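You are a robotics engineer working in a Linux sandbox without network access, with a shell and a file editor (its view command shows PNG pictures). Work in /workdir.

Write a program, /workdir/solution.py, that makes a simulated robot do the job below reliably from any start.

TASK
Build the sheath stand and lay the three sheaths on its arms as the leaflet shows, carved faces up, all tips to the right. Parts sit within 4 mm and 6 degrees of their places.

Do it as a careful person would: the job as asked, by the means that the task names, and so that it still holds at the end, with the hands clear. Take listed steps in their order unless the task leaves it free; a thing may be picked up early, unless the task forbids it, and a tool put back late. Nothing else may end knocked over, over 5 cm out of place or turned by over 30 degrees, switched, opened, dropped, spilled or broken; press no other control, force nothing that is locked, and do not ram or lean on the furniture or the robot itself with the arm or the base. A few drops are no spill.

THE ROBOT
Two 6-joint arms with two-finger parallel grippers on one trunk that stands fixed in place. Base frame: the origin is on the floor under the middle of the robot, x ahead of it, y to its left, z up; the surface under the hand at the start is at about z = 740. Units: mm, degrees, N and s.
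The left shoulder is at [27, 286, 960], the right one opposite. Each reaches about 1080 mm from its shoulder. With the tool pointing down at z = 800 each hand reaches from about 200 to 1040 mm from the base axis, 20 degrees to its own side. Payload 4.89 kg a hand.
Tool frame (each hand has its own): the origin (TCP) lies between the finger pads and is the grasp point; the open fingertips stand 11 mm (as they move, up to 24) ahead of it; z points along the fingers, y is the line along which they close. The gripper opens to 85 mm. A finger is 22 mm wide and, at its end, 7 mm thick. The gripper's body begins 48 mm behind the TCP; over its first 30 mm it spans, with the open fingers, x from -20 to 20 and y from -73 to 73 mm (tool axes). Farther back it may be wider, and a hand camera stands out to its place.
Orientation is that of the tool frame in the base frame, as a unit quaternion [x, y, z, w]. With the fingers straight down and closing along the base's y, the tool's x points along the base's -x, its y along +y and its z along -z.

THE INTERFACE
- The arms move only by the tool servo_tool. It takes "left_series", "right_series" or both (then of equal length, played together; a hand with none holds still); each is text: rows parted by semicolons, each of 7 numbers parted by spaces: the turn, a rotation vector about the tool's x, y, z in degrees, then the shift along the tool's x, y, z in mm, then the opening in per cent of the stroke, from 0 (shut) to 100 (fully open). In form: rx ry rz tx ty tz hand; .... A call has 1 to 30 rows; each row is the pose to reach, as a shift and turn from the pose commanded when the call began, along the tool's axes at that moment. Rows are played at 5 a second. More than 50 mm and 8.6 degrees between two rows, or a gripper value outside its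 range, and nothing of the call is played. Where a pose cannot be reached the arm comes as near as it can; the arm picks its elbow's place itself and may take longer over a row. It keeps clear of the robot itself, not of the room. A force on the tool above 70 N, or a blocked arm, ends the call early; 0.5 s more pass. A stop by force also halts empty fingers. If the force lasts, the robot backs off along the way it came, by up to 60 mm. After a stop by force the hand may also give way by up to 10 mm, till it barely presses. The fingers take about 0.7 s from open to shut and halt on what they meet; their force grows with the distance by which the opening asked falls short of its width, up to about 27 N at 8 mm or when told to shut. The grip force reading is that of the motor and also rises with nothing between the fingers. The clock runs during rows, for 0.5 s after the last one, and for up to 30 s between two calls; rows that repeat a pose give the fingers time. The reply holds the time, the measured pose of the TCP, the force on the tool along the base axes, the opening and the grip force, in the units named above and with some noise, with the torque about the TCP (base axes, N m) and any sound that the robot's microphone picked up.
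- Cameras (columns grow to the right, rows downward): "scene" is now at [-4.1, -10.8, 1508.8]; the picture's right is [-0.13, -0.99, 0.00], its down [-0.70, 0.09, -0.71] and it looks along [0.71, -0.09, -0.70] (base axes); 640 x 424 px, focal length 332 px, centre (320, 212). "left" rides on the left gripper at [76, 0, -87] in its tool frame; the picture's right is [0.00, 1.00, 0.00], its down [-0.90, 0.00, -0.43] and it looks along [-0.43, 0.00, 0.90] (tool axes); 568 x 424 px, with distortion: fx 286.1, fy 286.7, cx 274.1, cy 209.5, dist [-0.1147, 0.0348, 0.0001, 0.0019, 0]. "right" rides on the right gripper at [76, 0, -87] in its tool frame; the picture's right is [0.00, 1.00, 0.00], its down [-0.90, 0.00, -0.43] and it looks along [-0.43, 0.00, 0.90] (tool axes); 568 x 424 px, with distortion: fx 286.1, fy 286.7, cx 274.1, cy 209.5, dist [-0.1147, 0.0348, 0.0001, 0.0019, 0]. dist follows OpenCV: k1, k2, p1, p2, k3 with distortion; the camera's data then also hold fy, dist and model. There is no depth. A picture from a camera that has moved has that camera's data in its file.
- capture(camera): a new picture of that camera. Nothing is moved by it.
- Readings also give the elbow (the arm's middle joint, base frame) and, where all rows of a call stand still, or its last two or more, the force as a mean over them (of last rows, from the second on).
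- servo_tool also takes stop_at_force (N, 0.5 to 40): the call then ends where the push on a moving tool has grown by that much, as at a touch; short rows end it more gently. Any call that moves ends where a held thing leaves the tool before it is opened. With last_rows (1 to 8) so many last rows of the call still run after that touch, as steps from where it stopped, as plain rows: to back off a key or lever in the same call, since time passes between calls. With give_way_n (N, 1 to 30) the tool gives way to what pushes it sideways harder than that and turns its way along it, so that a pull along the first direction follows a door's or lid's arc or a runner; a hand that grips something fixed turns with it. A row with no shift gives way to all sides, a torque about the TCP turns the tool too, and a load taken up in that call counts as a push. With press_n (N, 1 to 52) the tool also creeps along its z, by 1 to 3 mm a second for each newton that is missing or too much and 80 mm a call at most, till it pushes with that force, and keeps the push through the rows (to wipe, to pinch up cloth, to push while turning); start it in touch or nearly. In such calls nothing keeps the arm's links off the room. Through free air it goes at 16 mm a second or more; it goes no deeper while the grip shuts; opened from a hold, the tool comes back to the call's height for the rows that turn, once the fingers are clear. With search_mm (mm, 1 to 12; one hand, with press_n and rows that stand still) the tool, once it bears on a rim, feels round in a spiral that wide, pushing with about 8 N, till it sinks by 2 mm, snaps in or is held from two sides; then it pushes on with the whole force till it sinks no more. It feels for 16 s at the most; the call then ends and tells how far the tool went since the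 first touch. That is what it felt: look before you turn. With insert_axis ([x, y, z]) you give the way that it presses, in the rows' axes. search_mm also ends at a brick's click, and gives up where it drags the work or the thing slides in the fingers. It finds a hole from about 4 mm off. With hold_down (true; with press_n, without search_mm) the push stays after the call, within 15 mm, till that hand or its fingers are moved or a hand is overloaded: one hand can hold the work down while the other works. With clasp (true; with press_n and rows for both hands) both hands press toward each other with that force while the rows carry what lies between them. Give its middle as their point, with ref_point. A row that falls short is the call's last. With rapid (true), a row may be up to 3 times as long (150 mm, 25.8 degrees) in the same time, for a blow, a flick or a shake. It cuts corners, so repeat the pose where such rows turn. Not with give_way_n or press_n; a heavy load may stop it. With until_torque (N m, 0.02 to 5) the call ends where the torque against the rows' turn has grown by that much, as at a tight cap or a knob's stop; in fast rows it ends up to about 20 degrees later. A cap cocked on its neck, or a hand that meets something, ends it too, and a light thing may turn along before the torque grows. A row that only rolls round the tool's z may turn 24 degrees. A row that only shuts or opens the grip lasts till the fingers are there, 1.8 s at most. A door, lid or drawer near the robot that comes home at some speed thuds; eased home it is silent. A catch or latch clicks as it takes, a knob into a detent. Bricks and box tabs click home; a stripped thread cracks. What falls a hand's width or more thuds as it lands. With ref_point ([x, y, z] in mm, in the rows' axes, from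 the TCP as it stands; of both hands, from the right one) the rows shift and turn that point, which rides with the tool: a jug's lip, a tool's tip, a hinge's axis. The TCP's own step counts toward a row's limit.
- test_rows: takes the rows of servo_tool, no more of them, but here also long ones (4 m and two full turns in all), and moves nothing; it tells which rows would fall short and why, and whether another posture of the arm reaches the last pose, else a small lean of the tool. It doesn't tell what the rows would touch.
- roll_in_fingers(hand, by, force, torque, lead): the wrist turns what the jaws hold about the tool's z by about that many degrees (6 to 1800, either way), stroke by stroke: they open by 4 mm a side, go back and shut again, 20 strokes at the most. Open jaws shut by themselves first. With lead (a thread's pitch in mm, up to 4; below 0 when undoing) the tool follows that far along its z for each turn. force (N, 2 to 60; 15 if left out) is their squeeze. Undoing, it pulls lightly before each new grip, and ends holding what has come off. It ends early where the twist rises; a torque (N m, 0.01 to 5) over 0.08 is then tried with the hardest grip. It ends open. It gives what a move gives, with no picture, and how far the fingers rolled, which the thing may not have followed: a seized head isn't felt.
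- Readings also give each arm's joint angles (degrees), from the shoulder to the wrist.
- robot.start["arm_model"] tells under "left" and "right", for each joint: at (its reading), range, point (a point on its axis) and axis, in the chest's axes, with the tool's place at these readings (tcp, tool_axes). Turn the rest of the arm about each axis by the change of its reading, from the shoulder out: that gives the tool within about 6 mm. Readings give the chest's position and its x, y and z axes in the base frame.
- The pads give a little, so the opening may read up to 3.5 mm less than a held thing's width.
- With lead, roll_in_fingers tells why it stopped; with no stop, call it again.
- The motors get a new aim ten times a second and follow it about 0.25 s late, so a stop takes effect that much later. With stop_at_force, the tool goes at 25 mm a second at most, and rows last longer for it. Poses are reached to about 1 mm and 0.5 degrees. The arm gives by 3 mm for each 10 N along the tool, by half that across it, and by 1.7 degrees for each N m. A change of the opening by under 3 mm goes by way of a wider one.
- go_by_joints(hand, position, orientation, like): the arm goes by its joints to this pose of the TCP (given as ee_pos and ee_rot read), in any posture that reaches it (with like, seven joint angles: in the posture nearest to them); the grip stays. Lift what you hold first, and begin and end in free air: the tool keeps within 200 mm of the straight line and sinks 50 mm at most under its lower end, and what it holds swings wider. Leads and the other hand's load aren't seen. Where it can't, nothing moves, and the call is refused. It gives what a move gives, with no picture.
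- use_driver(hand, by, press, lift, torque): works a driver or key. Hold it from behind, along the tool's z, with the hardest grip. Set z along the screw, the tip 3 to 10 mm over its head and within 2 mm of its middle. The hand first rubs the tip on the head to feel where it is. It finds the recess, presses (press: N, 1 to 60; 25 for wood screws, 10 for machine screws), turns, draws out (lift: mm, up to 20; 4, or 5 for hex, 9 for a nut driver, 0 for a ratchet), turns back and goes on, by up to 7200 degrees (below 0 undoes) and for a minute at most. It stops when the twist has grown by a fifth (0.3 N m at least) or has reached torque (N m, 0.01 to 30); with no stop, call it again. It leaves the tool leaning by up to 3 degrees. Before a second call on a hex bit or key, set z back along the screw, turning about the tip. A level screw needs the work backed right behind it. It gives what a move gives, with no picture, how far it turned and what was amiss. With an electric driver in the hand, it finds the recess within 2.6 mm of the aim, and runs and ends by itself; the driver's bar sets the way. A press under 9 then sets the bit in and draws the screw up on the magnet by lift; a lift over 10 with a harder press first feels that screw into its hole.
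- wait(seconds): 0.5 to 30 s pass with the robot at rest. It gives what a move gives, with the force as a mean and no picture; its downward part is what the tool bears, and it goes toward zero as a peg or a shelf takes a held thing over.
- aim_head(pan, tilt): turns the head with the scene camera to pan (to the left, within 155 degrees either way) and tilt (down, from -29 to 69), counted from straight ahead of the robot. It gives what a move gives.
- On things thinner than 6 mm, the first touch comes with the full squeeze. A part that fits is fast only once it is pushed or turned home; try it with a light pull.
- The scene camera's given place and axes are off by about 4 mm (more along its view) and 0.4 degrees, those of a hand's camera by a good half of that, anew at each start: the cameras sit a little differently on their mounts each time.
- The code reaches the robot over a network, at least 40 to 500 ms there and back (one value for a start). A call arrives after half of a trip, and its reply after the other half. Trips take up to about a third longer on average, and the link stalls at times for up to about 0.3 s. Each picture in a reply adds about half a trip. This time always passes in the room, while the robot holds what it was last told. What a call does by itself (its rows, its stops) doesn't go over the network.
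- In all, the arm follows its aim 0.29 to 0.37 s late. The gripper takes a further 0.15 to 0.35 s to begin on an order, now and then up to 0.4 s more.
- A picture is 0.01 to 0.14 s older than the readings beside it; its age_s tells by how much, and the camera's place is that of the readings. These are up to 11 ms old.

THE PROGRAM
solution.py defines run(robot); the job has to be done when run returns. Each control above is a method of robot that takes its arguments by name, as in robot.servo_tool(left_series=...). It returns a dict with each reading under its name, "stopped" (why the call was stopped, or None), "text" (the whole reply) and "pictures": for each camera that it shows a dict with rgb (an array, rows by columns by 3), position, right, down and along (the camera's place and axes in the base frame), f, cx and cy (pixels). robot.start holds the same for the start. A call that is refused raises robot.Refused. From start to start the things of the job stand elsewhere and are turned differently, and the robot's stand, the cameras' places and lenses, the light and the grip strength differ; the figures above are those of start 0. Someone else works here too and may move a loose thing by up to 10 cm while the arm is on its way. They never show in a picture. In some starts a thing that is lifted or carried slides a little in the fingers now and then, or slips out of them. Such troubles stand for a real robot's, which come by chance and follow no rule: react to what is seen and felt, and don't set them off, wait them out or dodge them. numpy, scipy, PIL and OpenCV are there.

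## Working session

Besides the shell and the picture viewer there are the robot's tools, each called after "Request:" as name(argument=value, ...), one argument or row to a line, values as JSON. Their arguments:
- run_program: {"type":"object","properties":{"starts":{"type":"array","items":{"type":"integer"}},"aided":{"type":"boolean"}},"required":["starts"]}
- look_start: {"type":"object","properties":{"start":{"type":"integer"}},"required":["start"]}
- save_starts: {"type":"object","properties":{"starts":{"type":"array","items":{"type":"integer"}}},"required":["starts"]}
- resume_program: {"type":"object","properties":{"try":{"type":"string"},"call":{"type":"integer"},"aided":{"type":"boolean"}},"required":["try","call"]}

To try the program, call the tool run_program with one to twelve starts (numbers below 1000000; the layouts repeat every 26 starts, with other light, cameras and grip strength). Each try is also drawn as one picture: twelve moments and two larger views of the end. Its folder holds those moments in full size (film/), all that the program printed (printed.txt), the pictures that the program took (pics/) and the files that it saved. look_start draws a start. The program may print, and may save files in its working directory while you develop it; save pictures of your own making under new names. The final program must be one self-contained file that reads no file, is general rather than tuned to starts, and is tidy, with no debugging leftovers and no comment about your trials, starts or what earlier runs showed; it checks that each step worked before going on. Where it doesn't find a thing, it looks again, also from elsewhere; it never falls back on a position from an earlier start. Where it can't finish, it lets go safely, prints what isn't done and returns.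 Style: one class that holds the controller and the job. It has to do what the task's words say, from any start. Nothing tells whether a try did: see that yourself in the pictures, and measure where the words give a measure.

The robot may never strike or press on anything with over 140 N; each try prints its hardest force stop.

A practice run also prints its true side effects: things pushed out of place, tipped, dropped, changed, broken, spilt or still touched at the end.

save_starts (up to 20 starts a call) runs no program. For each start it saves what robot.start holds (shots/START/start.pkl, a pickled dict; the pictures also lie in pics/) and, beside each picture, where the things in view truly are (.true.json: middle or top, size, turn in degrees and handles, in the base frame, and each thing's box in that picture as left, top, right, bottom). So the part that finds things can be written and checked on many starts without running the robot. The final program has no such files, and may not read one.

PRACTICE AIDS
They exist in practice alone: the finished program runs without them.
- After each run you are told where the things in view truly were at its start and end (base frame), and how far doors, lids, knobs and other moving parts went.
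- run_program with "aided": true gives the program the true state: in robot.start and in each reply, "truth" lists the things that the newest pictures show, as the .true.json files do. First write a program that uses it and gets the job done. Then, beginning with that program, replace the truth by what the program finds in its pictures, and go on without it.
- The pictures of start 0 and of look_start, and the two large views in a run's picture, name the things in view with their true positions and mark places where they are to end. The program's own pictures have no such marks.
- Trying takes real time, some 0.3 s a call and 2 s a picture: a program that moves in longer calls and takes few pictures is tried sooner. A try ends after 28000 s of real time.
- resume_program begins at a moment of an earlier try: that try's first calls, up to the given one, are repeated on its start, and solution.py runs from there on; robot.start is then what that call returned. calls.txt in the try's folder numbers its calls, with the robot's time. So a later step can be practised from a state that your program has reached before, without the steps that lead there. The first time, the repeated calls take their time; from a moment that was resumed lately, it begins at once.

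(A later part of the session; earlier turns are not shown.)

Request:
run_program(
  starts=[52,53,54,55,56,57,58,59],
  aided=true,
)

```text
start 52: the program ran to its end; ended at 610 s after 297 calls; force stops 0; side effects: none; picture: runs/018_start52/film.png
truly, at the start (base frame, mm): stand base middle [908.0, -78.0, 754.0], turned -174.0 degrees; stand upright middle [742.0, 124.0, 750.0], turned 98.0 degrees; brass finial middle [935.0, 62.0, 755.0], turned -99.0 degrees; stand arm middle [641.0, 38.0, 751.0], turned 104.0 degrees; stand arm middle [669.0, -41.0, 751.0], turned -102.0 degrees; stand arm middle [697.0, -104.0, 751.0], turned -92.0 degrees; stand upright middle [759.0, 205.0, 750.0], turned 79.0 degrees; brass finial middle [809.0, 48.0, 755.0], turned -145.0 degrees; stand arm middle [608.0, -156.0, 751.0], turned -1.0 degrees; stand arm middle [701.0, -175.0, 751.0], turned -115.0 degrees; stand arm middle [825.0, -209.0, 751.0], turned 94.0 degrees; stand rail middle [878.0, 278.0, 753.0], turned -179.0 degrees; dark finished sheath middle [869.0, -587.0, 750.0], turned -124.0 degrees; red finished sheath middle [790.0, -324.0, 750.0], turned 173.0 degrees; pale finished sheath middle [780.0, -400.0, 750.0], turned -180.0 degrees
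truly, at the end (base frame, mm): stand base middle [906.0, -120.0, 754.0], turned -90.0 degrees; stand upright middle [934.0, -45.0, 861.0], turned -90.0 degrees; brass finial middle [935.0, 62.0, 755.0], turned -99.0 degrees; stand arm middle [641.0, 38.0, 751.0], turned 104.0 degrees; stand arm middle [669.0, -41.0, 751.0], turned -102.0 degrees; stand arm middle [697.0, -104.0, 751.0], turned -92.0 degrees; stand upright middle [933.0, -195.0, 861.0], turned -90.0 degrees; brass finial middle [809.0, 48.0, 755.0], turned -145.0 degrees; stand arm middle [608.0, -156.0, 751.0], turned -1.0 degrees; stand arm middle [701.0, -175.0, 751.0], turned -115.0 degrees; stand arm middle [656.0, -243.0, 751.0], turned 90.0 degrees; stand rail middle [1029.0, -92.0, 746.0], turned 98.0 degrees; dark finished sheath middle [869.0, -587.0, 750.0], turned -124.0 degrees; red finished sheath middle [790.0, -324.0, 750.0], turned 173.0 degrees; pale finished sheath middle [780.0, -400.0, 750.0], turned -180.0 degrees
 NUDGE rail [1018.69  -59.34  746.  ] [394s c182 v53 cpu115]
   LOST rail [413s c187 v53 cpu116] 0.25/0.8 0.26/0.8
   NUDGED True [1029.04  -97.97  746.  ]
!!! [413s c187 v53 cpu116] the rail could not be taken up where it lay ['advance', 'mount', 'mount', 'fetch', 'pick', 'pick', 'choose_grip'] 0.25/0.8 0.26/0.8
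Trouble: the rail could not be taken up where it lay
MOUNT rail [  0.   42.1 195.7] [436s c203 v59 cpu122]
   NUDGE rail [1026.71  -88.64  746.  ] [436s c203 v59 cpu122]
   LOST rail [460s c209 v59 cpu122] 0.20/1.0 0.22/1.0
   NUDGED True [1026.71 -128.64  746.  ]
!!! [460s c209 v59 cpu122] the rail could not be taken up where it lay ['advance', 'mount', 'mount', 'fetch', 'pick', 'pick', 'choose_grip'] 0.20/1.0 0.22/1.0
Trouble: the rail could not be taken up where it lay
MOUNT rail [  0.   42.1 195.7] [482s c225 v65 cpu128]
   NUDGE rail [1028.95 -122.63  746.  ] [482s c225 v65 cpu128]
   LOST rail [508s c232 v65 cpu129] 0.26/0.5 0.27/0.5
   NUDGED True [1028.95  -82.63  746.  ]
!!! [508s c232 v65 cpu129] the rail could not be taken up where it lay ['advance', 'mount', 'mount', 'fetch', 'pick', 'pick', 'choose_grip'] 0.26/0.5 0.27/0.5
Trouble: the rail could not be taken up where it lay
MOUNT rail [  0.   42.1 195.7] [528s c247 v71 cpu136]
   NUDGE rail [1028.58  -92.19  746.  ] [528s c247 v71 cpu136]
   NUDGED False [1028.95  -82.63  746.  ]
!!! [528s c247 v71 cpu137] the rail could not be taken up where it lay ['advance', 'mount', 'mount', 'fetch', 'pick', 'pick', 'choose_grip'] 0.21/1.0 0.23/1.0
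Trouble: the rail could not be taken up where it lay
MOUNT rail [  0.   42.1 195.7] [555s c263 v77 cpu140]
   NUDGE rail [1028.86  -92.09  746.  ] [555s c263 v77 cpu140]
   NUDGED False [1028.95  -82.63  746.  ]
!!! [555s c263 v77 cpu141] the rail could not be taken up where it lay ['advance', 'mount', 'mount', 'fetch', 'pick', 'pick', 'choose_grip'] 0.88/0.7 0.86/0.6 0.83/1.0 0.78/1.0 0.78/1.0 0.79/1.0
Trouble: the rail could not be taken up where it lay
MOUNT rail [  0.   42.1 195.7] [578s c279 v83 cpu144]
   NUDGE rail [1028.81  -92.19  746.  ] [578s c279 v83 cpu144]
   NUDGED False [1028.95  -82.63  746.  ]
!!! [578s c279 v83 cpu144] the rail could not be taken up where it lay ['advance', 'mount', 'mount', 'fetch', 'pick', 'pick', 'choose_grip'] 0.88/0.7 0.87/0.6 0.82/1.0 0.79/1.0 0.78/1.0 0.80/1.0
Trouble: the rail could not be taken up where it lay
Not done: rail, arm, arm, arm, arm, arm, arm, finial, finial, dark sheath, red sheath, pale sheath

start 53: the program ran to its end; ended at 963 s after 480 calls; force stops 0; side effects: none; picture: runs/018_start53/film.png
truly, at the start (base frame, mm): stand base middle [988.0, -81.0, 754.0], turned -71.0 degrees; stand upright middle [824.0, 121.0, 750.0], turned 103.0 degrees; brass finial middle [961.0, 274.0, 755.0], turned 60.0 degrees; stand arm middle [789.0, 17.0, 751.0], turned 145.0 degrees; stand arm middle [795.0, -56.0, 751.0], turned -96.0 degrees; stand arm middle [707.0, -64.0, 751.0], turned 6.0 degrees; stand upright middle [845.0, 205.0, 750.0], turned 82.0 degrees; brass finial middle [1093.0, 303.0, 755.0], turned -48.0 degrees; stand arm middle [794.0, -205.0, 751.0], turned -77.0 degrees; stand arm middle [789.0, -130.0, 751.0], turned -151.0 degrees; stand arm middle [749.0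, -257.0, 751.0], turned -99.0 degrees; stand rail middle [859.0, 356.0, 753.0], turned -59.0 degrees; dark finished sheath middle [949.0, -505.0, 750.0], turned -170.0 degrees; red finished sheath middle [845.0, -325.0, 750.0], turned -174.0 degrees; pale finished sheath middle [861.0, -406.0, 750.0], turned 176.0 degrees
truly, at the end (base frame, mm): stand base middle [923.0, -98.0, 754.0], turned -79.0 degrees; stand upright middle [936.0, -19.0, 861.0], turned -79.0 degrees; brass finial middle [1018.0, 221.0, 751.0], turned 1.0 degrees; stand arm middle [918.0, -175.0, 929.0], turned -79.0 degrees; stand arm middle [889.0, -28.0, 918.0], turned 101.0 degrees; stand arm middle [916.0, -176.0, 818.0], turned -79.0 degrees; stand upright middle [965.0, -166.0, 861.0], turned -79.0 degrees; brass finial middle [1049.0, -28.0, 755.0], turned 142.0 degrees; stand arm middle [889.0, -29.0, 818.0], turned -78.0 degrees; stand arm middle [918.0, -176.0, 874.0], turned -78.0 degrees; stand arm middle [889.0, -29.0, 873.0], turned -78.0 degrees; stand rail middle [965.0, -90.0, 950.0], turned -79.0 degrees; dark finished sheath middle [949.0, -505.0, 750.0], turned -170.0 degrees; red finished sheath middle [845.0, -325.0, 750.0], turned -174.0 degrees; pale finished sheath middle [861.0, -406.0, 750.0], turned 176.0 degrees
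78]
   NUDGE finial [1049.32  -27.8   754.5 ] [792s c382 v115 cpu178]
   NUDGED False [981.56  86.93 956.97]
!!! [792s c382 v115 cpu180] the finial could not be taken up where it lay ['advance', 'mount', 'mount', 'fetch', 'pick', 'pick', 'choose_grip'] 0.86/0.7 0.71/1.0 0.67/1.0 0.68/1.0 0.69/1.0 0.63/1.0
Trouble: the finial could not be taken up where it lay
MOUNT finial [-75.   16.  223.7] [819s c398 v121 cpu182]
   NUDGE finial [1049.27  -27.89  754.5 ] [819s c398 v121 cpu182]
   NUDGED False [981.56  86.93 956.97]
!!! [819s c398 v121 cpu185] the finial could not be taken up where it lay ['advance', 'mount', 'mount', 'fetch', 'pick', 'pick', 'choose_grip'] 0.86/0.7 0.70/1.0 0.65/1.0 0.67/1.0 0.68/1.0 0.64/1.0
Trouble: the finial could not be taken up where it lay
MOUNT finial [-75.   16.  223.7] [847s c414 v127 cpu187]
   NUDGE finial [1049.54  -27.95  754.5 ] [847s c414 v127 cpu187]
   NUDGED False [981.56  86.93 956.97]
!!! [847s c414 v127 cpu189] the finial could not be taken up where it lay ['advance', 'mount', 'mount', 'fetch', 'pick', 'pick', 'choose_grip'] 0.85/0.8 0.70/1.0 0.68/1.0 0.68/1.0 0.69/1.0 0.65/1.0
Trouble: the finial could not be taken up where it lay
MOUNT finial [-75.   16.  223.7] [872s c430 v133 cpu191]
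   NUDGE finial [1049.85  -28.08  754.5 ] [872s c430 v133 cpu191]
   NUDGED False [981.56  86.93 956.97]
!!! [872s c430 v133 cpu193] the finial could not be taken up where it lay ['advance', 'mount', 'mount', 'fetch', 'pick', 'pick', 'choose_grip'] 0.87/0.7 0.68/1.0 0.65/1.0 0.68/1.0 0.71/1.0 0.63/1.0
Trouble: the finial could not be taken up where it lay
MOUNT finial [-75.   16.  223.7] [899s c446 v139 cpu196]
   NUDGE finial [1049.33  -27.89  754.5 ] [899s c446 v139 cpu196]
   NUDGED False [981.56  86.93 956.97]
!!! [899s c446 v139 cpu198] the finial could not be taken up where it lay ['advance', 'mount', 'mount', 'fetch', 'pick', 'pick', 'choose_grip'] 0.86/0.7 0.69/1.0 0.64/1.0 0.68/1.0 0.71/1.0 0.64/1.0
Trouble: the finial could not be taken up where it lay
MOUNT finial [-75.   16.  223.7] [927s c462 v145 cpu201]
   NUDGE finial [1049.54  -27.96  754.5 ] [927s c462 v145 cpu201]
   NUDGED False [981.56  86.93 956.97]
!!! [927s c462 v145 cpu203] the finial could not be taken up where it lay ['advance', 'mount', 'mount', 'fetch', 'pick', 'pick', 'choose_grip'] 0.85/0.8 0.71/1.0 0.68/1.0 0.67/1.0 0.68/1.0 0.64/1.0
Trouble: the finial could not be taken up where it lay
Not done: finial, finial, dark sheath, red sheath, pale sheath

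start 54: the program ran to its end; ended at 2224 s after 666 calls; force stops 0; side effects: none; picture: runs/018_start54/film.png
truly, at the start (base frame, mm): stand base middle [896.0, -27.0, 754.0], turned -93.0 degrees; stand upright middle [739.0, 219.0, 750.0], turned 97.0 degrees; brass finial middle [1004.0, 246.0, 755.0], turned 167.0 degrees; stand arm middle [646.0, 144.0, 751.0], turned -73.0 degrees; stand arm middle [760.0, 131.0, 751.0], turned -100.0 degrees; stand arm middle [759.0, 74.0, 751.0], turned -105.0 degrees; stand upright middle [755.0, 344.0, 750.0], turned 100.0 degrees; brass finial middle [940.0, 220.0, 755.0], turned 13.0 degrees; stand arm middle [712.0, 9.0, 751.0], turned -69.0 degrees; stand arm middle [745.0, -85.0, 751.0], turned -79.0 degrees; stand arm middle [720.0, -156.0, 751.0], turned 63.0 degrees; stand rail middle [720.0, 494.0, 753.0], turned -37.0 degrees; dark finished sheath middle [951.0, -389.0, 750.0], turned -3.0 degrees; red finished sheath middle [761.0, -226.0, 750.0], turned -176.0 degrees; pale finished sheath middle [855.0, -316.0, 750.0], turned 180.0 degrees
truly, at the end (base frame, mm): stand base middle [907.0, -97.0, 754.0], turned -108.0 degrees; stand upright middle [957.0, -35.0, 861.0], turned -108.0 degrees; brass finial middle [1004.0, 246.0, 755.0], turned 167.0 degrees; stand arm middle [646.0, 144.0, 751.0], turned -73.0 degrees; stand arm middle [760.0, 131.0, 751.0], turned -100.0 degrees; stand arm middle [759.0, 74.0, 751.0], turned -105.0 degrees; stand upright middle [755.0, 344.0, 750.0], turned 100.0 degrees; brass finial middle [940.0, 220.0, 755.0], turned 13.0 degrees; stand arm middle [712.0, 9.0, 751.0], turned -69.0 degrees; stand arm middle [745.0, -85.0, 751.0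], turned -79.0 degrees; stand arm middle [720.0, -156.0, 751.0], turned 63.0 degrees; stand rail middle [720.0, 494.0, 753.0], turned -37.0 degrees; dark finished sheath middle [951.0, -389.0, 750.0], turned -3.0 degrees; red finished sheath middle [757.0, -238.0, 750.0], turned 177.0 degrees; pale finished sheath middle [855.0, -316.0, 750.0], turned 180.0 degrees
'take_vantage', 'follow', 'servo'] 0.83/0.9 0.60/1.0 0.60/1.0 0.72/0.9 0.72/0.9 0.83/0.9
Trouble: let go for practice
   LOOK FOR upright [928.45  47.74 897.51] [96s c30 v9 cpu48]
   FALLEN lump 738 [960.15   6.2  800.41] []
   FOUND [117s c39 v13 cpu69] None 0.12/1.0 0.12/1.0 0.10/1.0 0.09/1.0 0.10/1.0 0.11/1.0
   LOST base [146s c42 v14 cpu70] 0.31/1.0 0.79/1.0 0.62/1.0 0.76/1.0 0.74/0.5 0.69/0.3
!!! [327s c99 v34 cpu131] the upright was not found ['advance', 'look_around'] 0.60/0.8 0.69/0.3
Trouble: the upright was not found
!!! [560s c174 v61 cpu214] the upright was not found ['advance', 'look_around'] 0.13/0.8 0.14/0.8 0.12/0.8 0.14/0.7
Trouble: the upright was not found
   LOST arm [616s c197 v70 cpu226] 0.67/1.0 0.84/1.0 0.60/1.0 0.66/0.7 0.55/1.0 0.25/1.0
!!! [735s c231 v81 cpu273] the left arm did not get there: it fell short ['advance', 'look_around', 'glance', 'take_vantage', 'follow'] 0.79/0.5 0.75/0.7 0.65/0.5
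Trouble: the left arm did not get there: it fell short
   LOST base [759s c246 v87 cpu277] 0.17/1.0 0.79/1.0 0.85/1.0 0.74/1.0 0.77/1.0 0.77/1.0
!!! [986s c306 v108 cpu371] the upright was not found ['advance', 'look_around'] 0.12/0.5 0.10/0.6 0.12/0.4 0.21/0.5
Trouble: the upright was not found
!!! [1242s c381 v135 cpu466] the upright was not found ['advance', 'look_around'] 0.55/0.9 0.43/0.5
Trouble: the upright was not found
!!! [1433s c438 v155 cpu538] the left arm did not get there: it fell short ['advance', 'look_around', 'glance', 'take_vantage', 'follow'] 0.91/0.8 0.68/0.5
Trouble: the left arm did not get there: it fell short
!!! in recover [1438s c440 v155 cpu538] the left arm did not get there: it fell short ['recover', 'park', 'follow']
   LOST base [1588s c482 v170 cpu600] 0.15/0.8 0.86/0.9
!!! [1658s c499 v176 cpu629] the upright was not found ['advance', 'look_around'] 0.20/0.8 0.11/0.8 0.16/0.8 0.21/0.8
Trouble: the upright was not found
!!! [1914s c574 v203 cpu715] the upright was not found ['advance', 'look_around'] 0.60/0.8 0.68/0.3
Trouble: the upright was not found
!!! [2172s c649 v230 cpu807] the upright was not found ['advance', 'look_around'] 0.19/0.8 0.13/0.8 0.13/0.8 0.13/0.7
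Trouble: the upright was not found
   LOST base [2200s c664 v236 cpu811] 0.21/1.0 0.82/1.0 0.86/1.0 0.77/1.0 0.76/1.0 0.77/1.0
   LOST red sheath [2200s c664 v236 cpu811] 0.21/1.0 0.82/1.0 0.86/1.0 0.77/1.0 0.76/1.0 0.77/1.0
Not done: upright, upright, rail, arm, arm, arm, arm, arm, arm, finial, finial, dark sheath, red sheath, pale sheath

start 55: the program ran to its end; ended at 2359 s after 1003 calls; force stops 0; side effects: none; picture: runs/018_start55/film.png
truly, at the start (base frame, mm): stand base middle [948.0, 76.0, 754.0], turned -99.0 degrees; stand upright middle [798.0, 278.0, 750.0], turned 97.0 degrees; brass finial middle [949.0, 280.0, 755.0], turned 29.0 degrees; stand arm middle [788.0, 176.0, 751.0], turned 30.0 degrees; stand arm middle [646.0, 112.0, 751.0], turned 173.0 degrees; stand arm middle [756.0, 102.0, 751.0], turned -87.0 degrees; stand upright middle [764.0, 363.0, 750.0], turned 80.0 degrees; brass finial middle [819.0, 50.0, 755.0], turned 14.0 degrees; stand arm middle [676.0, 9.0, 751.0], turned -157.0 degrees; stand arm middle [860.0, -98.0, 751.0], turned -98.0 degrees; stand arm middle [758.0, -71.0, 751.0], turned 80.0 degrees; stand rail middle [801.0, 508.0, 753.0], turned 164.0 degrees; dark finished sheath middle [816.0, -432.0, 750.0], turned -78.0 degrees; red finished sheath middle [862.0, -166.0, 750.0], turned 178.0 degrees; pale finished sheath middle [795.0, -242.0, 750.0], turned 180.0 degrees
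truly, at the end (base frame, mm): stand base middle [920.0, 60.0, 754.0], turned -81.0 degrees; stand upright middle [936.0, 139.0, 861.0], turned -81.0 degrees; brass finial middle [924.0, 137.0, 978.0], turned -56.0 degrees; stand arm middle [888.0, 132.0, 819.0], turned -81.0 degrees; stand arm middle [911.0, -16.0, 819.0], turned -82.0 degrees; stand upright middle [959.0, -9.0, 861.0], turned -82.0 degrees; brass finial middle [819.0, 50.0, 755.0], turned 14.0 degrees; stand arm middle [888.0, 131.0, 874.0], turned -82.0 degrees; stand arm middle [912.0, -17.0, 874.0], turned -82.0 degrees; stand arm middle [888.0, 131.0, 929.0], turned -81.0 degrees; stand rail middle [962.0, 66.0, 950.0], turned 99.0 degrees; dark finished sheath middle [816.0, -432.0, 750.0], turned -78.0 degrees; red finished sheath middle [862.0, -166.0, 750.0], turned 178.0 degrees; pale finished sheath middle [795.0, -242.0, 750.0], turned 180.0 degrees
66 0.3  0.34]
        truth-mine [ 0.75  0.46 -0.07] tilt 1
     push 24.8 went 23.2 STOP F [1.1, 0.0, 0.9]
     hold True 0.70 moved [ 0.05  1.54 -0.28] [-0.   -0.03  0.01]
   align [573s c288 v85 cpu125] 0.69/0.4 0.70/0.6 part [-0.44  2.34 -0.18] [ 0.32 -0.03  0.02]
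        truth-mine [-0.77 -0.03  0.5 ] tilt 1
   inspect [577s c292 v87 cpu126] 0.74/0.9
      arm True [-0.55  0.18 -0.79] [ 1.15 -0.38 -0.42]
        truth-mine [ 0.18  0.21 -0.41] tilt 2 true off seat [-1.5  -0.47 -1.6 ] dyaw -1.0
MOUNT finial [-75.   16.  223.7] [577s c292 v87 cpu126]
   LOST finial [583s c294 v88 cpu127] 0.78/0.3 0.01/1.0
  close left finial [587s c296 v89 cpu131] grip [-3.89  6.74 13.48] [ 0.25 -0.43 -0.87] [0.87 0.5  0.  ] 0.69/1.0 0.69/1.0 0.68/1.0 0.69/1.0 0.68/1.0 0.68/1.0
        truth-mine [1.77 0.86 0.5 ] tilt 0
     width 21.8 want 22 F [-0.4, -0.2, -0.1]
DROP finial [604s c302 v89 cpu132] at [ 922.79  136.98 1003.84] in base frame [-75.52  14.77 249.85] up [ 0.01 -0.    1.  ]
   LOST finial [604s c302 v89 cpu132] 0.69/1.0 0.69/1.0 0.68/1.0 0.69/1.0 0.68/1.0 0.68/1.0
!!! [606s c304 v89 cpu132] let go for practice ['advance', 'mount', 'mount', 'take_vantage', 'follow', 'servo'] 0.69/1.0 0.69/1.0 0.68/1.0 0.69/1.0 0.68/1.0 0.68/1.0
Trouble: let go for practice
   LOOK FOR finial [ 922.79  136.98 1003.84] [616s c308 v89 cpu132]
   FOUND [636s c317 v93 cpu136] None 
!!! [788s c378 v114 cpu172] the finial was not found ['advance', 'look_around'] 
Trouble: the finial was not found
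!!! [964s c454 v141 cpu221] the finial was not found ['advance', 'look_around'] 0.20/0.3
Trouble: the finial was not found
!!! [1152s c530 v168 cpu274] the finial was not found ['advance', 'look_around'] 
Trouble: the finial was not found
!!! [1341s c606 v195 cpu322] the finial was not found ['advance', 'look_around'] 
Trouble: the finial was not found
!!! [1540s c682 v222 cpu375] the finial was not found ['advance', 'look_around'] 
Trouble: the finial was not found
!!! [1738s c758 v249 cpu429] the finial was not found ['advance', 'look_around'] 
Trouble: the finial was not found
!!! [1931s c834 v276 cpu476] the finial was not found ['advance', 'look_around'] 
Trouble: the finial was not found
!!! [2119s c910 v303 cpu523] the finial was not found ['advance', 'look_around'] 0.54/0.7
Trouble: the finial was not found
!!! [2322s c986 v330 cpu575] the finial was not found ['advance', 'look_around'] 
Trouble: the finial was not found
Not done: finial, finial, dark sheath, red sheath, pale sheath

start 56: the program ran to its end; ended at 2446 s after 998 calls; force stops 0; side effects: none; picture: runs/018_start56/film.png
truly, at the start (base frame, mm): stand base middle [905.0, -100.0, 754.0], turned -90.0 degrees; stand upright middle [793.0, 119.0, 750.0], turned 92.0 degrees; brass finial middle [1032.0, 182.0, 755.0], turned -61.0 degrees; stand arm middle [712.0, 35.0, 751.0], turned 120.0 degrees; stand arm middle [706.0, -30.0, 751.0], turned -109.0 degrees; stand arm middle [795.0, -91.0, 751.0], turned 5.0 degrees; stand upright middle [810.0, 209.0, 750.0], turned 81.0 degrees; brass finial middle [1012.0, -93.0, 755.0], turned 66.0 degrees; stand arm middle [702.0, -90.0, 751.0], turned 101.0 degrees; stand arm middle [741.0, -177.0, 751.0], turned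 -66.0 degrees; stand arm middle [764.0, -245.0, 751.0], turned -120.0 degrees; stand rail middle [757.0, 320.0, 753.0], turned -178.0 degrees; dark finished sheath middle [943.0, -572.0, 750.0], turned -150.0 degrees; red finished sheath middle [813.0, -335.0, 750.0], turned 179.0 degrees; pale finished sheath middle [930.0, -410.0, 750.0], turned 178.0 degrees
truly, at the end (base frame, mm): stand base middle [905.0, -100.0, 754.0], turned -90.0 degrees; stand upright middle [933.0, -25.0, 861.0], turned -89.0 degrees; brass finial middle [1032.0, 182.0, 755.0], turned -61.0 degrees; stand arm middle [885.0, -175.0, 929.0], turned -90.0 degrees; stand arm middle [884.0, -26.0, 874.0], turned -88.0 degrees; stand arm middle [885.0, -175.0, 874.0], turned -90.0 degrees; stand upright middle [933.0, -175.0, 861.0], turned -90.0 degrees; brass finial middle [921.0, -25.0, 978.0], turned 66.0 degrees; stand arm middle [884.0, -25.0, 928.0], turned -89.0 degrees; stand arm middle [885.0, -175.0, 819.0], turned -90.0 degrees; stand arm middle [884.0, -25.0, 819.0], turned -89.0 degrees; stand rail middle [947.0, -100.0, 950.0], turned 90.0 degrees; dark finished sheath middle [943.0, -572.0, 750.0], turned -150.0 degrees; red finished sheath middle [813.0, -335.0, 750.0], turned 179.0 degrees; pale finished sheath middle [930.0, -410.0, 750.0], turned 178.0 degrees
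!!! [746s c346 v94 cpu178] the finial slipped out of the fingers ['advance', 'mount', 'mount', 'travel', 'follow', 'servo', 'servo'] 0.68/1.0 0.68/1.0 0.68/1.0 0.67/1.0 0.68/1.0 0.67/1.0
Trouble: the finial slipped out of the fingers
   LOOK FOR finial [ 779.69 -105.56 1060.22] [752s c349 v94 cpu178]
   FALLEN lump 146 [713.77 -65.7  755.38] [(np.float64(0.49), array([712.84, -65.66, 754.85]), array([ 0.37, -0.5 ,  0.78]))]
   FOUND [768s c358 v98 cpu196] (array([712.87, -67.73, 751.  ]), array([1., 0., 0.])) 0.71/1.0
        truth-mine [ 0.13 -0.27  0.  ] tilt 90
MOUNT finial [-75.   16.  223.7] [768s c358 v98 cpu196]
  close left finial [790s c360 v99 cpu197] grip [14.73 -0.   -0.  ] [-1.  0.  0.] [-0. -1.  0.] 0.65/1.0 0.27/1.0 0.25/1.0 0.23/1.0 0.21/1.0 0.65/1.0
        truth-mine [-0.21 -0.38  0.  ] tilt 90
     width 21.6 want 22 F [0.6, 0.0, 1.6]
DROP finial [810s c368 v99 cpu199] at [ 920.12  -24.17 1006.17] in base frame [-75.66  16.53 252.17] up [-0.  0.  1.]
   LOST finial [810s c368 v99 cpu199] 0.65/1.0 0.27/1.0 0.25/1.0 0.23/1.0 0.21/1.0 0.65/1.0
!!! [812s c370 v99 cpu199] let go for practice ['advance', 'mount', 'mount', 'take_vantage', 'follow', 'servo'] 0.65/1.0 0.27/1.0 0.25/1.0 0.23/1.0 0.21/1.0 0.65/1.0
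Trouble: let go for practice
   LOOK FOR finial [ 920.12  -24.17 1006.17] [836s c386 v105 cpu204]
   FALLEN lump 54 [912.94 -26.98 975.  ] []
   FOUND [864s c396 v109 cpu216] None 0.27/1.0 0.24/1.0 0.19/1.0 0.15/1.0 0.24/1.0 0.25/1.0
!!! [1042s c456 v130 cpu267] the finial was not found ['advance', 'look_around'] 0.11/0.4
Trouble: the finial was not found
!!! [1246s c531 v157 cpu325] the finial was not found ['advance', 'look_around'] 
Trouble: the finial was not found
!!! [1442s c606 v184 cpu375] the finial was not found ['advance', 'look_around'] 
Trouble: the finial was not found
!!! [1630s c681 v211 cpu423] the finial was not found ['advance', 'look_around'] 0.24/0.3 0.24/0.3
Trouble: the finial was not found
!!! [1824s c756 v238 cpu480] the finial was not found ['advance', 'look_around'] 
Trouble: the finial was not found
!!! [2018s c831 v265 cpu535] the finial was not found ['advance', 'look_around'] 0.02/0.3
Trouble: the finial was not found
!!! [2217s c906 v292 cpu590] the finial was not found ['advance', 'look_around'] 
Trouble: the finial was not found
!!! [2414s c981 v319 cpu640] the finial was not found ['advance', 'look_around'] 
Trouble: the finial was not found
Not done: finial, finial, dark sheath, red sheath, pale sheath

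start 57: the program ran to its end; ended at 2903 s after 1038 calls; force stops 0; side effects: none; picture: runs/018_start57/film.png
truly, at the start (base frame, mm): stand base middle [865.0, 119.0, 754.0], turned -104.0 degrees; stand upright middle [806.0, 311.0, 750.0], turned 94.0 degrees; brass finial middle [1004.0, 466.0, 755.0], turned 78.0 degrees; stand arm middle [657.0, 220.0, 751.0], turned -87.0 degrees; stand arm middle [707.0, 155.0, 751.0], turned -89.0 degrees; stand arm middle [668.0, 128.0, 751.0], turned -91.0 degrees; stand upright middle [734.0, 391.0, 750.0], turned 81.0 degrees; brass finial middle [999.0, 359.0, 755.0], turned -11.0 degrees; stand arm middle [689.0, 74.0, 751.0], turned -86.0 degrees; stand arm middle [649.0, 38.0, 751.0], turned -89.0 degrees; stand arm middle [704.0, -27.0, 751.0], turned -124.0 degrees; stand rail middle [733.0, 504.0, 753.0], turned 31.0 degrees; dark finished sheath middle [786.0, -345.0, 750.0], turned -155.0 degrees; red finished sheath middle [740.0, -111.0, 750.0], turned 177.0 degrees; pale finished sheath middle [733.0, -206.0, 750.0], turned -171.0 degrees
truly, at the end (base frame, mm): stand base middle [864.0, 118.0, 754.0], turned -104.0 degrees; stand upright middle [910.0, 183.0, 861.0], turned -105.0 degrees; brass finial middle [861.0, 41.0, 978.0], turned 44.0 degrees; stand arm middle [863.0, 196.0, 928.0], turned -104.0 degrees; stand arm middle [826.0, 50.0, 873.0], turned -105.0 degrees; stand arm middle [862.0, 195.0, 873.0], turned -104.0 degrees; stand upright middle [873.0, 38.0, 861.0], turned -105.0 degrees; brass finial middle [898.0, 186.0, 978.0], turned -84.0 degrees; stand arm middle [826.0, 50.0, 928.0], turned -104.0 degrees; stand arm middle [825.0, 50.0,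 818.0], turned -104.0 degrees; stand arm middle [862.0, 196.0, 818.0], turned -104.0 degrees; stand rail middle [905.0, 108.0, 950.0], turned 76.0 degrees; dark finished sheath middle [840.0, 125.0, 829.0], turned -104.0 degrees; red finished sheath middle [839.0, 125.0, 884.0], turned -105.0 degrees; pale finished sheath middle [839.0, 124.0, 939.0], turned -105.0 degrees
7 cpu963] 0.65/0.7 part [0.53 6.25 5.93] [-17.7    0.05   0.43]
        truth-mine [0.41 0.94 0.13] tilt 18
   inspect [2874s c1030 v319 cpu964] 0.65/0.8
      pale sheath True [ 0.48  0.81 -0.1   0.48  0.54  0.03] [ 0.66 -0.11 -0.36]
        truth-mine [-0.26  0.29  1.08] tilt 2 true off seat [0.23 0.29 0.8 ] dyaw -1.0
   inspect [2893s c1036 v321 cpu969] 0.61/1.0
      upright True [-0.17  0.41 -0.01] [-0.   -0.04 -0.23]
        truth-mine [ 0.47 -0.32  0.08] tilt 0 true off seat [0.8  0.91 0.  ] dyaw -1.0
      upright True [-0.76 -0.16 -0.  ] [-0.15  0.02 -0.3 ]
        truth-mine [ 0.47 -0.5   0.12] tilt 0 true off seat [0.45 0.09 0.  ] dyaw -1.0
      rail True [-0.43  0.28 -0.41 -0.43  0.   -0.62] [-0.72  0.18 -0.29]
        truth-mine [0.64 0.98 0.9 ] tilt 0 true off seat [-0.22  0.1   0.3 ] dyaw 180.0
      arm True [ 0.68  0.31 -0.19] [ 2.3   0.09 -0.81]
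        truth-mine [ 0.05  0.97 -0.36] tilt 2 true off seat [-0.2   0.49 -1.6 ] dyaw 0.0
      arm True [-0.21  1.14 -1.27] [1.52 0.48 0.38]
        truth-mine [-0.8  -0.52  0.4 ] tilt 2 true off seat [ 0.42 -0.09 -1.6 ] dyaw 0.0
      arm True [ 1.28  0.6  -0.96] [ 1.3  -0.05 -0.76]
        truth-mine [-0.01  0.6   0.03] tilt 2 true off seat [ 0.77  0.73 -1.6 ] dyaw 0.0
      arm True [ 0.18  1.55 -0.79] [ 2.16  0.13 -0.73]
        truth-mine [-0.2  -0.42  0.16] tilt 2 true off seat [ 0.17  0.88 -1.6 ] dyaw -1.0
      arm True [ 0.61  0.66 -0.26] [ 2.41 -0.02 -0.79]
        truth-mine [ 0.92  0.89 -0.25] tilt 2 true off seat [-0.44  1.46 -1.6 ] dyaw 0.0
      arm True [ 0.14  1.39 -0.86] [ 2.23 -0.11 -0.59]
        truth-mine [-0.04 -0.42  0.25] tilt 2 true off seat [ 0.17  0.88 -1.6 ] dyaw 0.0
      finial True [-0.13  0.17 -0.33] [-0.29  0.81 -0.45]
        truth-mine [ 0.13 -0.37  0.73] tilt 0 true off seat [0.79 0.54 0.3 ] dyaw 20.0
      finial True [-0.32 -0.07 -0.37] [-0.09 -0.58 -0.4 ]
        truth-mine [-0.08 -0.06  0.78] tilt 0 true off seat [ 0.44 -0.28  0.3 ] dyaw 148.0
      dark sheath True [-0.56  0.76 -0.06 -0.56  0.61  0.06] [ 0.68 -0.11 -0.31]
        truth-mine [0.43 0.26 0.94] tilt 2 true off seat [-0.99  1.02  0.8 ] dyaw 0.0
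      red sheath True [-0.53 -0.14 -0.18 -0.53 -0.61 -0.04] [-0.08 -0.13 -0.5 ]
        truth-mine [0.52 0.02 1.06] tilt 2 true off seat [-0.74  0.05  0.8 ] dyaw -1.0
      pale sheath True [-0.06  0.42  0.06 -0.06  0.06  0.2 ] [ 1.39 -0.13 -0.36]
        truth-mine [ 0.09 -0.38  0.82] tilt 2 true off seat [0.23 0.29 0.8 ] dyaw -1.0
The stand is built.

start 58: the program ran to its end; ended at 2955 s after 1252 calls; force stops 0; side effects: none; picture: runs/018_start58/film.png
truly, at the start (base frame, mm): stand base middle [1006.0, 106.0, 754.0], turned 84.0 degrees; stand upright middle [829.0, 301.0, 750.0], turned 95.0 degrees; brass finial middle [652.0, 256.0, 755.0], turned 63.0 degrees; stand arm middle [830.0, 121.0, 751.0], turned -123.0 degrees; stand arm middle [714.0, 159.0, 751.0], turned -90.0 degrees; stand arm middle [843.0, 226.0, 751.0], turned -80.0 degrees; stand upright middle [871.0, 427.0, 750.0], turned 81.0 degrees; brass finial middle [1107.0, 405.0, 755.0], turned -154.0 degrees; stand arm middle [709.0, 92.0, 751.0], turned -88.0 degrees; stand arm middle [693.0, 59.0, 751.0], turned -83.0 degrees; stand arm middle [802.0, 18.0, 751.0], turned -114.0 degrees; stand rail middle [833.0, 576.0, 753.0], turned -14.0 degrees; dark finished sheath middle [863.0, -357.0, 750.0], turned -174.0 degrees; red finished sheath middle [861.0, -97.0, 750.0], turned 9.0 degrees; pale finished sheath middle [831.0, -237.0, 750.0], turned -161.0 degrees
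truly, at the end (base frame, mm): stand base middle [907.0, 0.0, 754.0], turned -89.0 degrees; stand upright middle [934.0, 76.0, 861.0], turned -89.0 degrees; brass finial middle [921.0, 76.0, 978.0], turned 132.0 degrees; stand arm middle [885.0, 74.0, 874.0], turned -88.0 degrees; stand arm middle [887.0, -75.0, 928.0], turned -89.0 degrees; stand arm middle [885.0, 75.0, 818.0], turned -88.0 degrees; stand upright middle [936.0, -74.0, 861.0], turned -89.0 degrees; brass finial middle [944.0, 111.0, 779.0], turned -108.0 degrees; stand arm middle [885.0, 75.0, 929.0], turned -90.0 degrees; stand arm middle [888.0, -75.0, 874.0], turned -89.0 degrees; stand arm middle [888.0, -75.0, 819.0], turned -89.0 degrees; stand rail middle [949.0, 1.0, 950.0], turned -89.0 degrees; dark finished sheath middle [863.0, -357.0, 750.0], turned -174.0 degrees; red finished sheath middle [806.0, -427.0, 750.0], turned 0.0 degrees; pale finished sheath middle [831.0, -237.0, 750.0], turned -161.0 degrees
] [-0.04  0.1  59.46]
        truth-mine [ 0.53 -0.57 -0.67] tilt 1
   inspect [1209s c553 v149 cpu290] 0.61/1.0 0.30/1.0 0.22/0.9 0.21/1.0 0.34/0.8 0.43/1.0
      finial True [-0.5  -0.14  0.62] [-0.48  1.1   0.7 ]
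        truth-mine [-0.02  0.52 -0.32] tilt 0 true off seat [-0.74 -0.68  0.3 ] dyaw 221.0
MOUNT finial [ 75.   16.  223.7] [1209s c553 v149 cpu290]
  close left finial [1221s c556 v150 cpu291] grip [ 6.55 11.35 11.  ] [-0.38 -0.66 -0.64] [-0.87  0.5   0.  ] 0.62/1.0 0.62/1.0 0.62/1.0 0.62/1.0 0.62/1.0 0.62/1.0
        truth-mine [-0.64  0.61  0.5 ] tilt 0
     width 21.3 want 22 F [0.3, 0.3, 0.6]
   LOST finial [1238s c564 v150 cpu291] 0.62/1.0 0.62/1.0 0.62/1.0 0.62/1.0 0.62/1.0 0.62/1.0
!!! [1238s c564 v150 cpu291] the finial slipped out of the fingers ['advance', 'mount', 'mount', 'travel', 'follow', 'servo', 'servo'] 0.62/1.0 0.62/1.0 0.62/1.0 0.62/1.0 0.62/1.0 0.62/1.0
Trouble: the finial slipped out of the fingers
   LOOK FOR finial [ 946.36  -30.77 1025.44] [1245s c567 v150 cpu291]
   FALLEN lump 49 [ 923.91 -202.28  766.76] [(np.float64(0.21), array([ 918.88, -199.89,  774.03]), array([-0.42,  0.59, -0.69]))]
   FOUND [1263s c575 v153 cpu300] None 0.16/1.0 0.17/1.0 0.18/1.0 0.17/1.0 0.21/0.8 0.16/0.9
!!! [1431s c635 v174 cpu349] the finial was not found ['advance', 'look_around'] 
Trouble: the finial was not found
!!! [1620s c710 v201 cpu409] the finial was not found ['advance', 'look_around'] 
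Trouble: the finial was not found
!!! [1815s c785 v228 cpu460] the finial was not found ['advance', 'look_around'] 0.22/0.3 0.22/0.3
Trouble: the finial was not found
!!! [1994s c860 v255 cpu503] the finial was not found ['advance', 'look_around'] 0.14/0.6 0.10/0.4
Trouble: the finial was not found
!!! [2175s c935 v282 cpu549] the finial was not found ['advance', 'look_around'] 0.31/0.3 0.12/0.4 0.11/0.4
Trouble: the finial was not found
!!! [2366s c1010 v309 cpu599] the finial was not found ['advance', 'look_around'] 0.11/0.4 0.18/0.3 0.26/0.4
Trouble: the finial was not found
!!! [2546s c1085 v336 cpu643] the finial was not found ['advance', 'look_around'] 
Trouble: the finial was not found
!!! [2730s c1160 v363 cpu687] the finial was not found ['advance', 'look_around'] 0.15/0.4 0.20/0.4 0.23/0.5 0.19/0.4 0.26/0.4 0.25/0.4
Trouble: the finial was not found
!!! [2921s c1235 v390 cpu732] the finial was not found ['advance', 'look_around'] 0.50/0.5 0.73/0.4
Trouble: the finial was not found
Not done: finial, dark sheath, red sheath, pale sheath

start 59: the program ran to its end; ended at 2586 s after 690 calls; force stops 0; side effects: none; picture: runs/018_start59/film.png
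truly, at the start (base frame, mm): stand base middle [893.0, 19.0, 754.0], turned 171.0 degrees; stand upright middle [711.0, 330.0, 750.0], turned 97.0 degrees; brass finial middle [1009.0, 402.0, 755.0], turned -162.0 degrees; stand arm middle [775.0, 177.0, 751.0], turned 3.0 degrees; stand arm middle [661.0, 183.0, 751.0], turned -92.0 degrees; stand arm middle [740.0, 246.0, 751.0], turned -93.0 degrees; stand upright middle [790.0, 411.0, 750.0], turned 84.0 degrees; brass finial middle [874.0, 314.0, 755.0], turned 10.0 degrees; stand arm middle [664.0, 109.0, 751.0], turned -131.0 degrees; stand arm middle [693.0, 31.0, 751.0], turned -93.0 degrees; stand arm middle [663.0, -60.0, 751.0], turned 144.0 degrees; stand rail middle [778.0, 572.0, 753.0], turned -137.0 degrees; dark finished sheath middle [762.0, -322.0, 750.0], turned -24.0 degrees; red finished sheath middle [874.0, -124.0, 750.0], turned -179.0 degrees; pale finished sheath middle [810.0, -202.0, 750.0], turned -180.0 degrees
truly, at the end (base frame, mm): stand base middle [774.0, -29.0, 754.0], turned -152.0 degrees; stand upright middle [853.0, -19.0, 861.0], turned -152.0 degrees; brass finial middle [1009.0, 402.0, 755.0], turned -162.0 degrees; stand arm middle [772.0, 179.0, 751.0], turned -5.0 degrees; stand arm middle [661.0, 183.0, 751.0], turned -92.0 degrees; stand arm middle [740.0, 246.0, 751.0], turned -93.0 degrees; stand upright middle [788.0, 432.0, 750.0], turned 96.0 degrees; brass finial middle [882.0, 415.0, 755.0], turned -32.0 degrees; stand arm middle [664.0, 109.0, 751.0], turned -131.0 degrees; stand arm middle [660.0, 35.0, 751.0], turned -96.0 degrees; stand arm middle [627.0, -89.0, 751.0], turned 167.0 degrees; stand rail middle [778.0, 572.0, 753.0], turned -137.0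 degrees; dark finished sheath middle [762.0, -322.0, 750.0], turned -24.0 degrees; red finished sheath middle [874.0, -126.0, 750.0], turned -178.0 degrees; pale finished sheath middle [810.0, -202.0, 750.0], turned -180.0 degrees
79.72 361.24 754.5 ] [1012s c287 v98 cpu435]
   FALLEN lump 84 [877.86 379.53 754.38] [(np.float64(0.42), array([880.35, 378.46, 755.42]), array([-0.21,  0.4 ,  0.89]))]
   FOUND [1047s c296 v102 cpu456] None 0.36/0.7 0.37/0.7 0.29/0.8 0.27/0.9 0.39/0.8 0.40/0.8
   LOST finial [1078s c300 v104 cpu460] 0.78/0.9 0.84/0.9 0.83/0.4 0.83/0.7 0.82/1.0 0.82/1.0
   LOST finial [1248s c340 v118 cpu544] 0.63/0.4 0.15/1.0 0.84/0.5
   LOST finial [1336s c355 v123 cpu584] 0.26/1.0
!!! [1336s c355 v123 cpu587] the upright was not found ['advance', 'look_around'] 0.28/1.0 0.20/1.0 0.22/1.0 0.27/1.0 0.19/1.0 0.19/1.0
Trouble: the upright was not found
   LOST base [1368s c370 v129 cpu591] 0.13/1.0 0.12/1.0 0.81/1.0 0.83/1.0 0.81/1.0 0.77/1.0
   LOST upright [1368s c370 v129 cpu591] 0.13/1.0 0.12/1.0 0.81/1.0 0.83/1.0 0.81/1.0 0.77/1.0
   LOOK FOR finial [1009.3   402.56  754.51] [1368s c370 v129 cpu605]
   LOST base [1404s c379 v133 cpu607] 0.24/0.7 0.83/0.8 0.90/0.7 0.61/1.0
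   FALLEN lump 144 [883.5  415.53 756.42] [(np.float64(0.58), array([883.42, 415.83, 754.72]), array([-0.03, -0.02,  1.  ]))]
   FOUND [1404s c379 v133 cpu629] (array([883.34, 415.68, 754.5 ]), array([0., 0., 1.])) 0.60/1.0
        truth-mine [-1.34 -0.68  0.5 ] tilt 0
   LOST arm [1520s c401 v141 cpu673] 0.89/0.5 0.90/1.0 0.82/1.0 0.80/1.0 0.85/1.0 0.51/1.0
!!! [1697s c438 v154 cpu767] the base was not found ['advance', 'look_around'] 0.91/0.5
Trouble: the base was not found
   LOST base [1748s c456 v161 cpu779] 0.06/0.7 0.70/0.8 0.54/0.9 0.50/0.4
   LOST upright [1768s c461 v163 cpu788] 0.93/0.4 0.30/0.6 0.78/0.8 0.68/1.0 0.59/0.9 0.64/0.9
   LOST arm [1834s c476 v168 cpu819] 0.81/0.9 0.88/1.0 0.83/1.0 0.81/1.0 0.85/1.0 0.78/1.0
!!! [1992s c513 v181 cpu895] the upright was not found ['advance', 'look_around'] 0.80/0.4
Trouble: the upright was not found
   LOOK FOR upright [763.69  29.53 767.  ] [2019s c528 v187 cpu903]
   FALLEN lump 2149 [868.33 -19.98 841.04] [(np.float64(0.15), array([849.59,  -7.71, 856.06]), array([ 0.61, -0.6 , -0.52]))]
   FOUND [2053s c538 v191 cpu920] None 0.12/1.0 0.14/1.0 0.14/1.0 0.11/1.0 0.12/1.0 0.12/1.0
!!! [2280s c598 v212 cpu995] the upright was not found ['advance', 'look_around'] 0.86/0.4
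Trouble: the upright was not found
!!! [2540s c673 v239 cpu1082] the upright was not found ['advance', 'look_around'] 0.79/0.6
Trouble: the upright was not found
Not done: upright, upright, rail, arm, arm, arm, arm, arm, arm, finial, finial, dark sheath, red sheath, pale sheath
```

```bash
cd /workdir; for s in 52 53 54 55 56 57 58 59; do echo "== $s"; grep -E '^(DROP|   FALLEN|   FOUND|   NUDGE |!!!.*(slipped|get there|met some|not close|not seen|not go))' runs/018_start$s/printed.txt | sed -e "s/np.float64//g; s/array//g; s/\['advance.*//; s/ cpu[0-9]*//; s/  */ /g; s/ [0-9.]*\/[0-9.]*//g" | cut -c1-170 | head -14; done
```

```text
== 52
DROP rail [242s c103 v30] at [870.09 242.25 800.57] in base frame [-361.15 -37.78 46.55] up [0.07 0.04 1. ]
 FALLEN lump 2630 [868.92 260.48 758.74] [((0.57), ([868.8 , 258.44, 749.1 ]), ([-0.02, -1. , -0.09]))]
 FOUND [260s c116 v34] (([870.23, 257.96, 746. ]), ([0., 1., 0.]))
DROP rail [290s c123 v35] at [ 942.32 -120.87 1231.76] in base frame [ 1.5 36.79 477.73] up [ 0. -0. 1.]
 NUDGE rail [1002.43 -0.59 746. ] [312s c140 v41]
 NUDGE rail [1009.72 -29.03 746. ] [350s c161 v47]
 NUDGE rail [1018.69 -59.34 746. ] [394s c182 v53]
 NUDGE rail [1026.71 -88.64 746. ] [436s c203 v59]
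 NUDGE rail [1028.95 -122.63 746. ] [482s c225 v65]
 NUDGE rail [1028.58 -92.19 746. ] [528s c247 v71]
 NUDGE rail [1028.86 -92.09 746. ] [555s c263 v77]
 NUDGE rail [1028.81 -92.19 746. ] [578s c279 v83]
== 53
DROP arm [451s c223 v69] at [852.11 -34.11 929.27] in base frame [-77.14 -57.16 175.32] up [0.01 0.01 1. ]
 FALLEN lump 218 [708.04 -67.34 751.53] [((0.69), ([701.34, -67.13, 755.35]), ([-0.02, -0.18, 0.98]))]
 FOUND [475s c237 v73] (([701.34, -67.13, 755.35]), ([-0.02, -0.18, 0.98]))
!!! [652s c315 v92] the finial slipped out of the fingers 
 FALLEN lump 195 [1015.16 222.08 756.62] [((0.77), ([1018.09, 220.23, 750.54]), ([-0.98, 0.17, 0.11]))]
 FOUND [676s c327 v96] (([1018.09, 220.23, 750.54]), ([-0.98, 0.17, 0.11]))
!!! [717s c335 v97] the finial slipped out of the fingers 
 NUDGE finial [1049.03 -28.12 754.5 ] [737s c350 v103]
 NUDGE finial [1049.17 -28.06 754.5 ] [765s c366 v109]
 NUDGE finial [1049.32 -27.8 754.5 ] [792s c382 v115]
 NUDGE finial [1049.27 -27.89 754.5 ] [819s c398 v121]
 NUDGE finial [1049.54 -27.95 754.5 ] [847s c414 v127]
 NUDGE finial [1049.85 -28.08 754.5 ] [872s c430 v133]
 NUDGE finial [1049.33 -27.89 754.5 ] [899s c446 v139]
== 54
DROP upright [83s c24 v9] at [928.45 47.74 897.51] in base frame [-75.51 28.03 143.51] up [-0. 0. 1.]
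 FALLEN lump 738 [960.15 6.2 800.41] []
 FOUND [117s c39 v13] None
!!! [735s c231 v81] the left arm did not get there: it fell short 
!!! [1433s c438 v155] the left arm did not get there: it fell short 
!!! in recover [1438s c440 v155] the left arm did not get there: it fell short ['recover', 'park', 'follow']
== 55
DROP finial [604s c302 v89] at [ 922.79 136.98 1003.84] in base frame [-75.52 14.77 249.85] up [ 0.01 -0. 1. ]
 FOUND [636s c317 v93] None 
== 56
DROP finial [74s c26 v10] at [ 646.15 -164.7 783.15] in base frame [ 64.55 -259.76 29.19] up [0. 0. 1.]
 FALLEN lump 395 [ 809.96 -116.11 774.65] [((0.32), ([ 817.79, -108.03, 767.33]), ([ 0.66, -0.75, 0.08]))]
 FOUND [102s c41 v14] (([ 647.11, -170.61, 754.5 ]), ([-0., 0., 1.]))
DROP arm [532s c252 v70] at [816.21 -15.62 930.12] in base frame [-84.71 -87.8 176.15] up [ 0.01 -0.08 1. ]
 FALLEN lump 260 [672.41 1.54 749.03] [((0.66), ([666.78, -1.01, 744.78]), ([-1., -0., 0.]))]
 FOUND [558s c266 v74] (([666.78, -1.01, 744.78]), ([-1., -0., 0.]))
!!! [746s c346 v94] the finial slipped out of the fingers 
 FALLEN lump 146 [713.77 -65.7 755.38] [((0.49), ([712.84, -65.66, 754.85]), ([ 0.37, -0.5 , 0.78]))]
 FOUND [768s c358 v98] (([712.87, -67.73, 751. ]), ([1., 0., 0.]))
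DROP finial [810s c368 v99] at [ 920.12 -24.17 1006.17] in base frame [-75.66 16.53 252.17] up [-0. 0. 1.]
 FALLEN lump 54 [912.94 -26.98 975. ] []
 FOUND [864s c396 v109] None
== 57
DROP upright [81s c24 v9] at [806.07 309.46 828.32] in base frame [-170.13 -102.56 74.34] up [-1. 0. -0.]
 FALLEN lump 10157 [790.97 302.21 780.45] [((0.16), ([795.56, 301.61, 780.51]), ([-0.96, 0.07, 0.26]))]
 FOUND [101s c37 v13] (([804.48, 296.39, 750. ]), ([-1., -0., 0.]))
DROP upright [225s c79 v23] at [688.65 247.67 878.28] in base frame [ -84.23 -202.12 124.4 ] up [ 0.86 -0.48 -0.19]
 FALLEN lump 11309 [699.35 236.64 779.06] [((0.36), ([708.81, 228.59, 769.54]), ([ 0.96, -0.25, 0.11]))]
 FOUND [248s c93 v27] None
 NUDGE upright [819.57 758.27 767. ] [1314s c403 v139]
 FALLEN lump 127 [763.28 769.45 827.85] [((0.11), ([779.69, 767. , 830.15]), ([ 0.1 , -1. , -0.01]))]
 FOUND [1387s c431 v148] None
 FALLEN lump 7388 [713.37 226.95 764.46] [((0.76), ([711.57, 230.47, 758.44]), ([ 0.95, -0.31, 0. ]))]
 FOUND [1606s c493 v172] (([711.57, 230.47, 758.44]), ([ 0.95, -0.31, 0. ]))
DROP upright [1656s c505 v175] at [688.86 249.18 881.14] in base frame [ -84.77 -201.03 127.57] up [ 0.86 -0.47 -0.19]
DROP arm [1938s c629 v207] at [791.02 57.19 816.91] in base frame [ 76.21 -55.79 63.14] up [0. 0. 1.]
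 FALLEN lump 399 [763.02 63.02 769.74] [((0.53), ([766.7 , 61.31, 774.15]), ([ 0.01, -0.54, 0.84]))]
== 58
DROP base [130s c52 v15] at [1006.88 104.76 754.73] in base frame [0. 0. 0.] up [ 0. -0. 1.]
 FOUND [158s c66 v19] (([1006.99, 113.07, 753.99]), ([ 0., -0., 1.]))
DROP base [242s c98 v25] at [891.27 -40.35 754.28] in base frame [ 0. -0. 0.] up [ 0. -0. 1.]
DROP arm [610s c291 v75] at [782.47 115.76 915.94] in base frame [-118.13 -122.39 162.06] up [-0. 0. 1.]
 FALLEN lump 247 [782.99 107.48 751.63] [((0.55), ([784.98, 103.03, 752.19]), ([-0.72, -0.01, 0.69]))]
 FOUND [634s c305 v79] (([784.98, 103.03, 752.19]), ([-0.72, -0.01, 0.69]))
DROP arm [704s c335 v87] at [ 743.7 -342.43 1035.41] in base frame [ 340.53 -168.6 281.65] up [ 0. -0.01 1. ]
 FALLEN lump 355 [ 731.98 -324.71 757.24] [((0.32), ([ 729.26, -333.92, 758.14]), ([-0.91, -0.4 , -0.08]))]
 FOUND [726s c349 v91] (([ 743.39, -320.83, 745. ]), ([-1., -0., -0.]))
DROP arm [761s c359 v92] at [852.6 -74.83 875.7 ] in base frame [ 73.83 -54.87 121.77] up [-0. -0. 1.]
 FALLEN lump 84 [823.88 -75.93 782.24] [((0.7), ([821.56, -75.88, 781.07]), ([0. , 0.95, 0.32]))]
 FOUND [812s c387 v102] (([821.56, -75.88, 781.07]), ([0. , 0.95, 0.32]))
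 NUDGE arm [784.3 101.57 752.19] [1013s c461 v125]
 FALLEN lump 233 [778.96 91.74 748.25] [((0.77), ([782.6 , 87.58, 743.84]), ([-1. , -0.01, -0.03]))]
== 59
DROP upright [114s c35 v11] at [919.09 154.79 895.44] in base frame [-76.1 28.56 141.45] up [0. 0. 1.]
 FALLEN lump 3306 [956.26 113.94 811.5 ] [((0.12), ([969.81, 98.95, 799.85]), ([ 0.87, -0.02, -0.49]))]
 FOUND [143s c49 v15] None
!!! [320s c91 v29] the left arm did not get there: it fell short 
!!! in recover [325s c93 v29] the left arm did not get there: it fell short ['recover', 'park', 'follow']
!!! [470s c136 v44] the left arm did not get there: it fell short 
!!! in recover [475s c138 v44] the left arm did not get there: it fell short ['recover', 'park', 'follow']
 FALLEN lump 84 [877.86 379.53 754.38] [((0.42), ([880.35, 378.46, 755.42]), ([-0.21, 0.4 , 0.89]))]
 FOUND [1047s c296 v102] None
 FALLEN lump 144 [883.5 415.53 756.42] [((0.58), ([883.42, 415.83, 754.72]), ([-0.03, -0.02, 1. ]))]
 FOUND [1404s c379 v133] (([883.34, 415.68, 754.5 ]), ([0., 0., 1.]))
 FALLEN lump 2149 [868.33 -19.98 841.04] [((0.15), ([849.59, -7.71, 856.06]), ([ 0.61, -0.6 , -0.52]))]
 FOUND [2053s c538 v191] None
```

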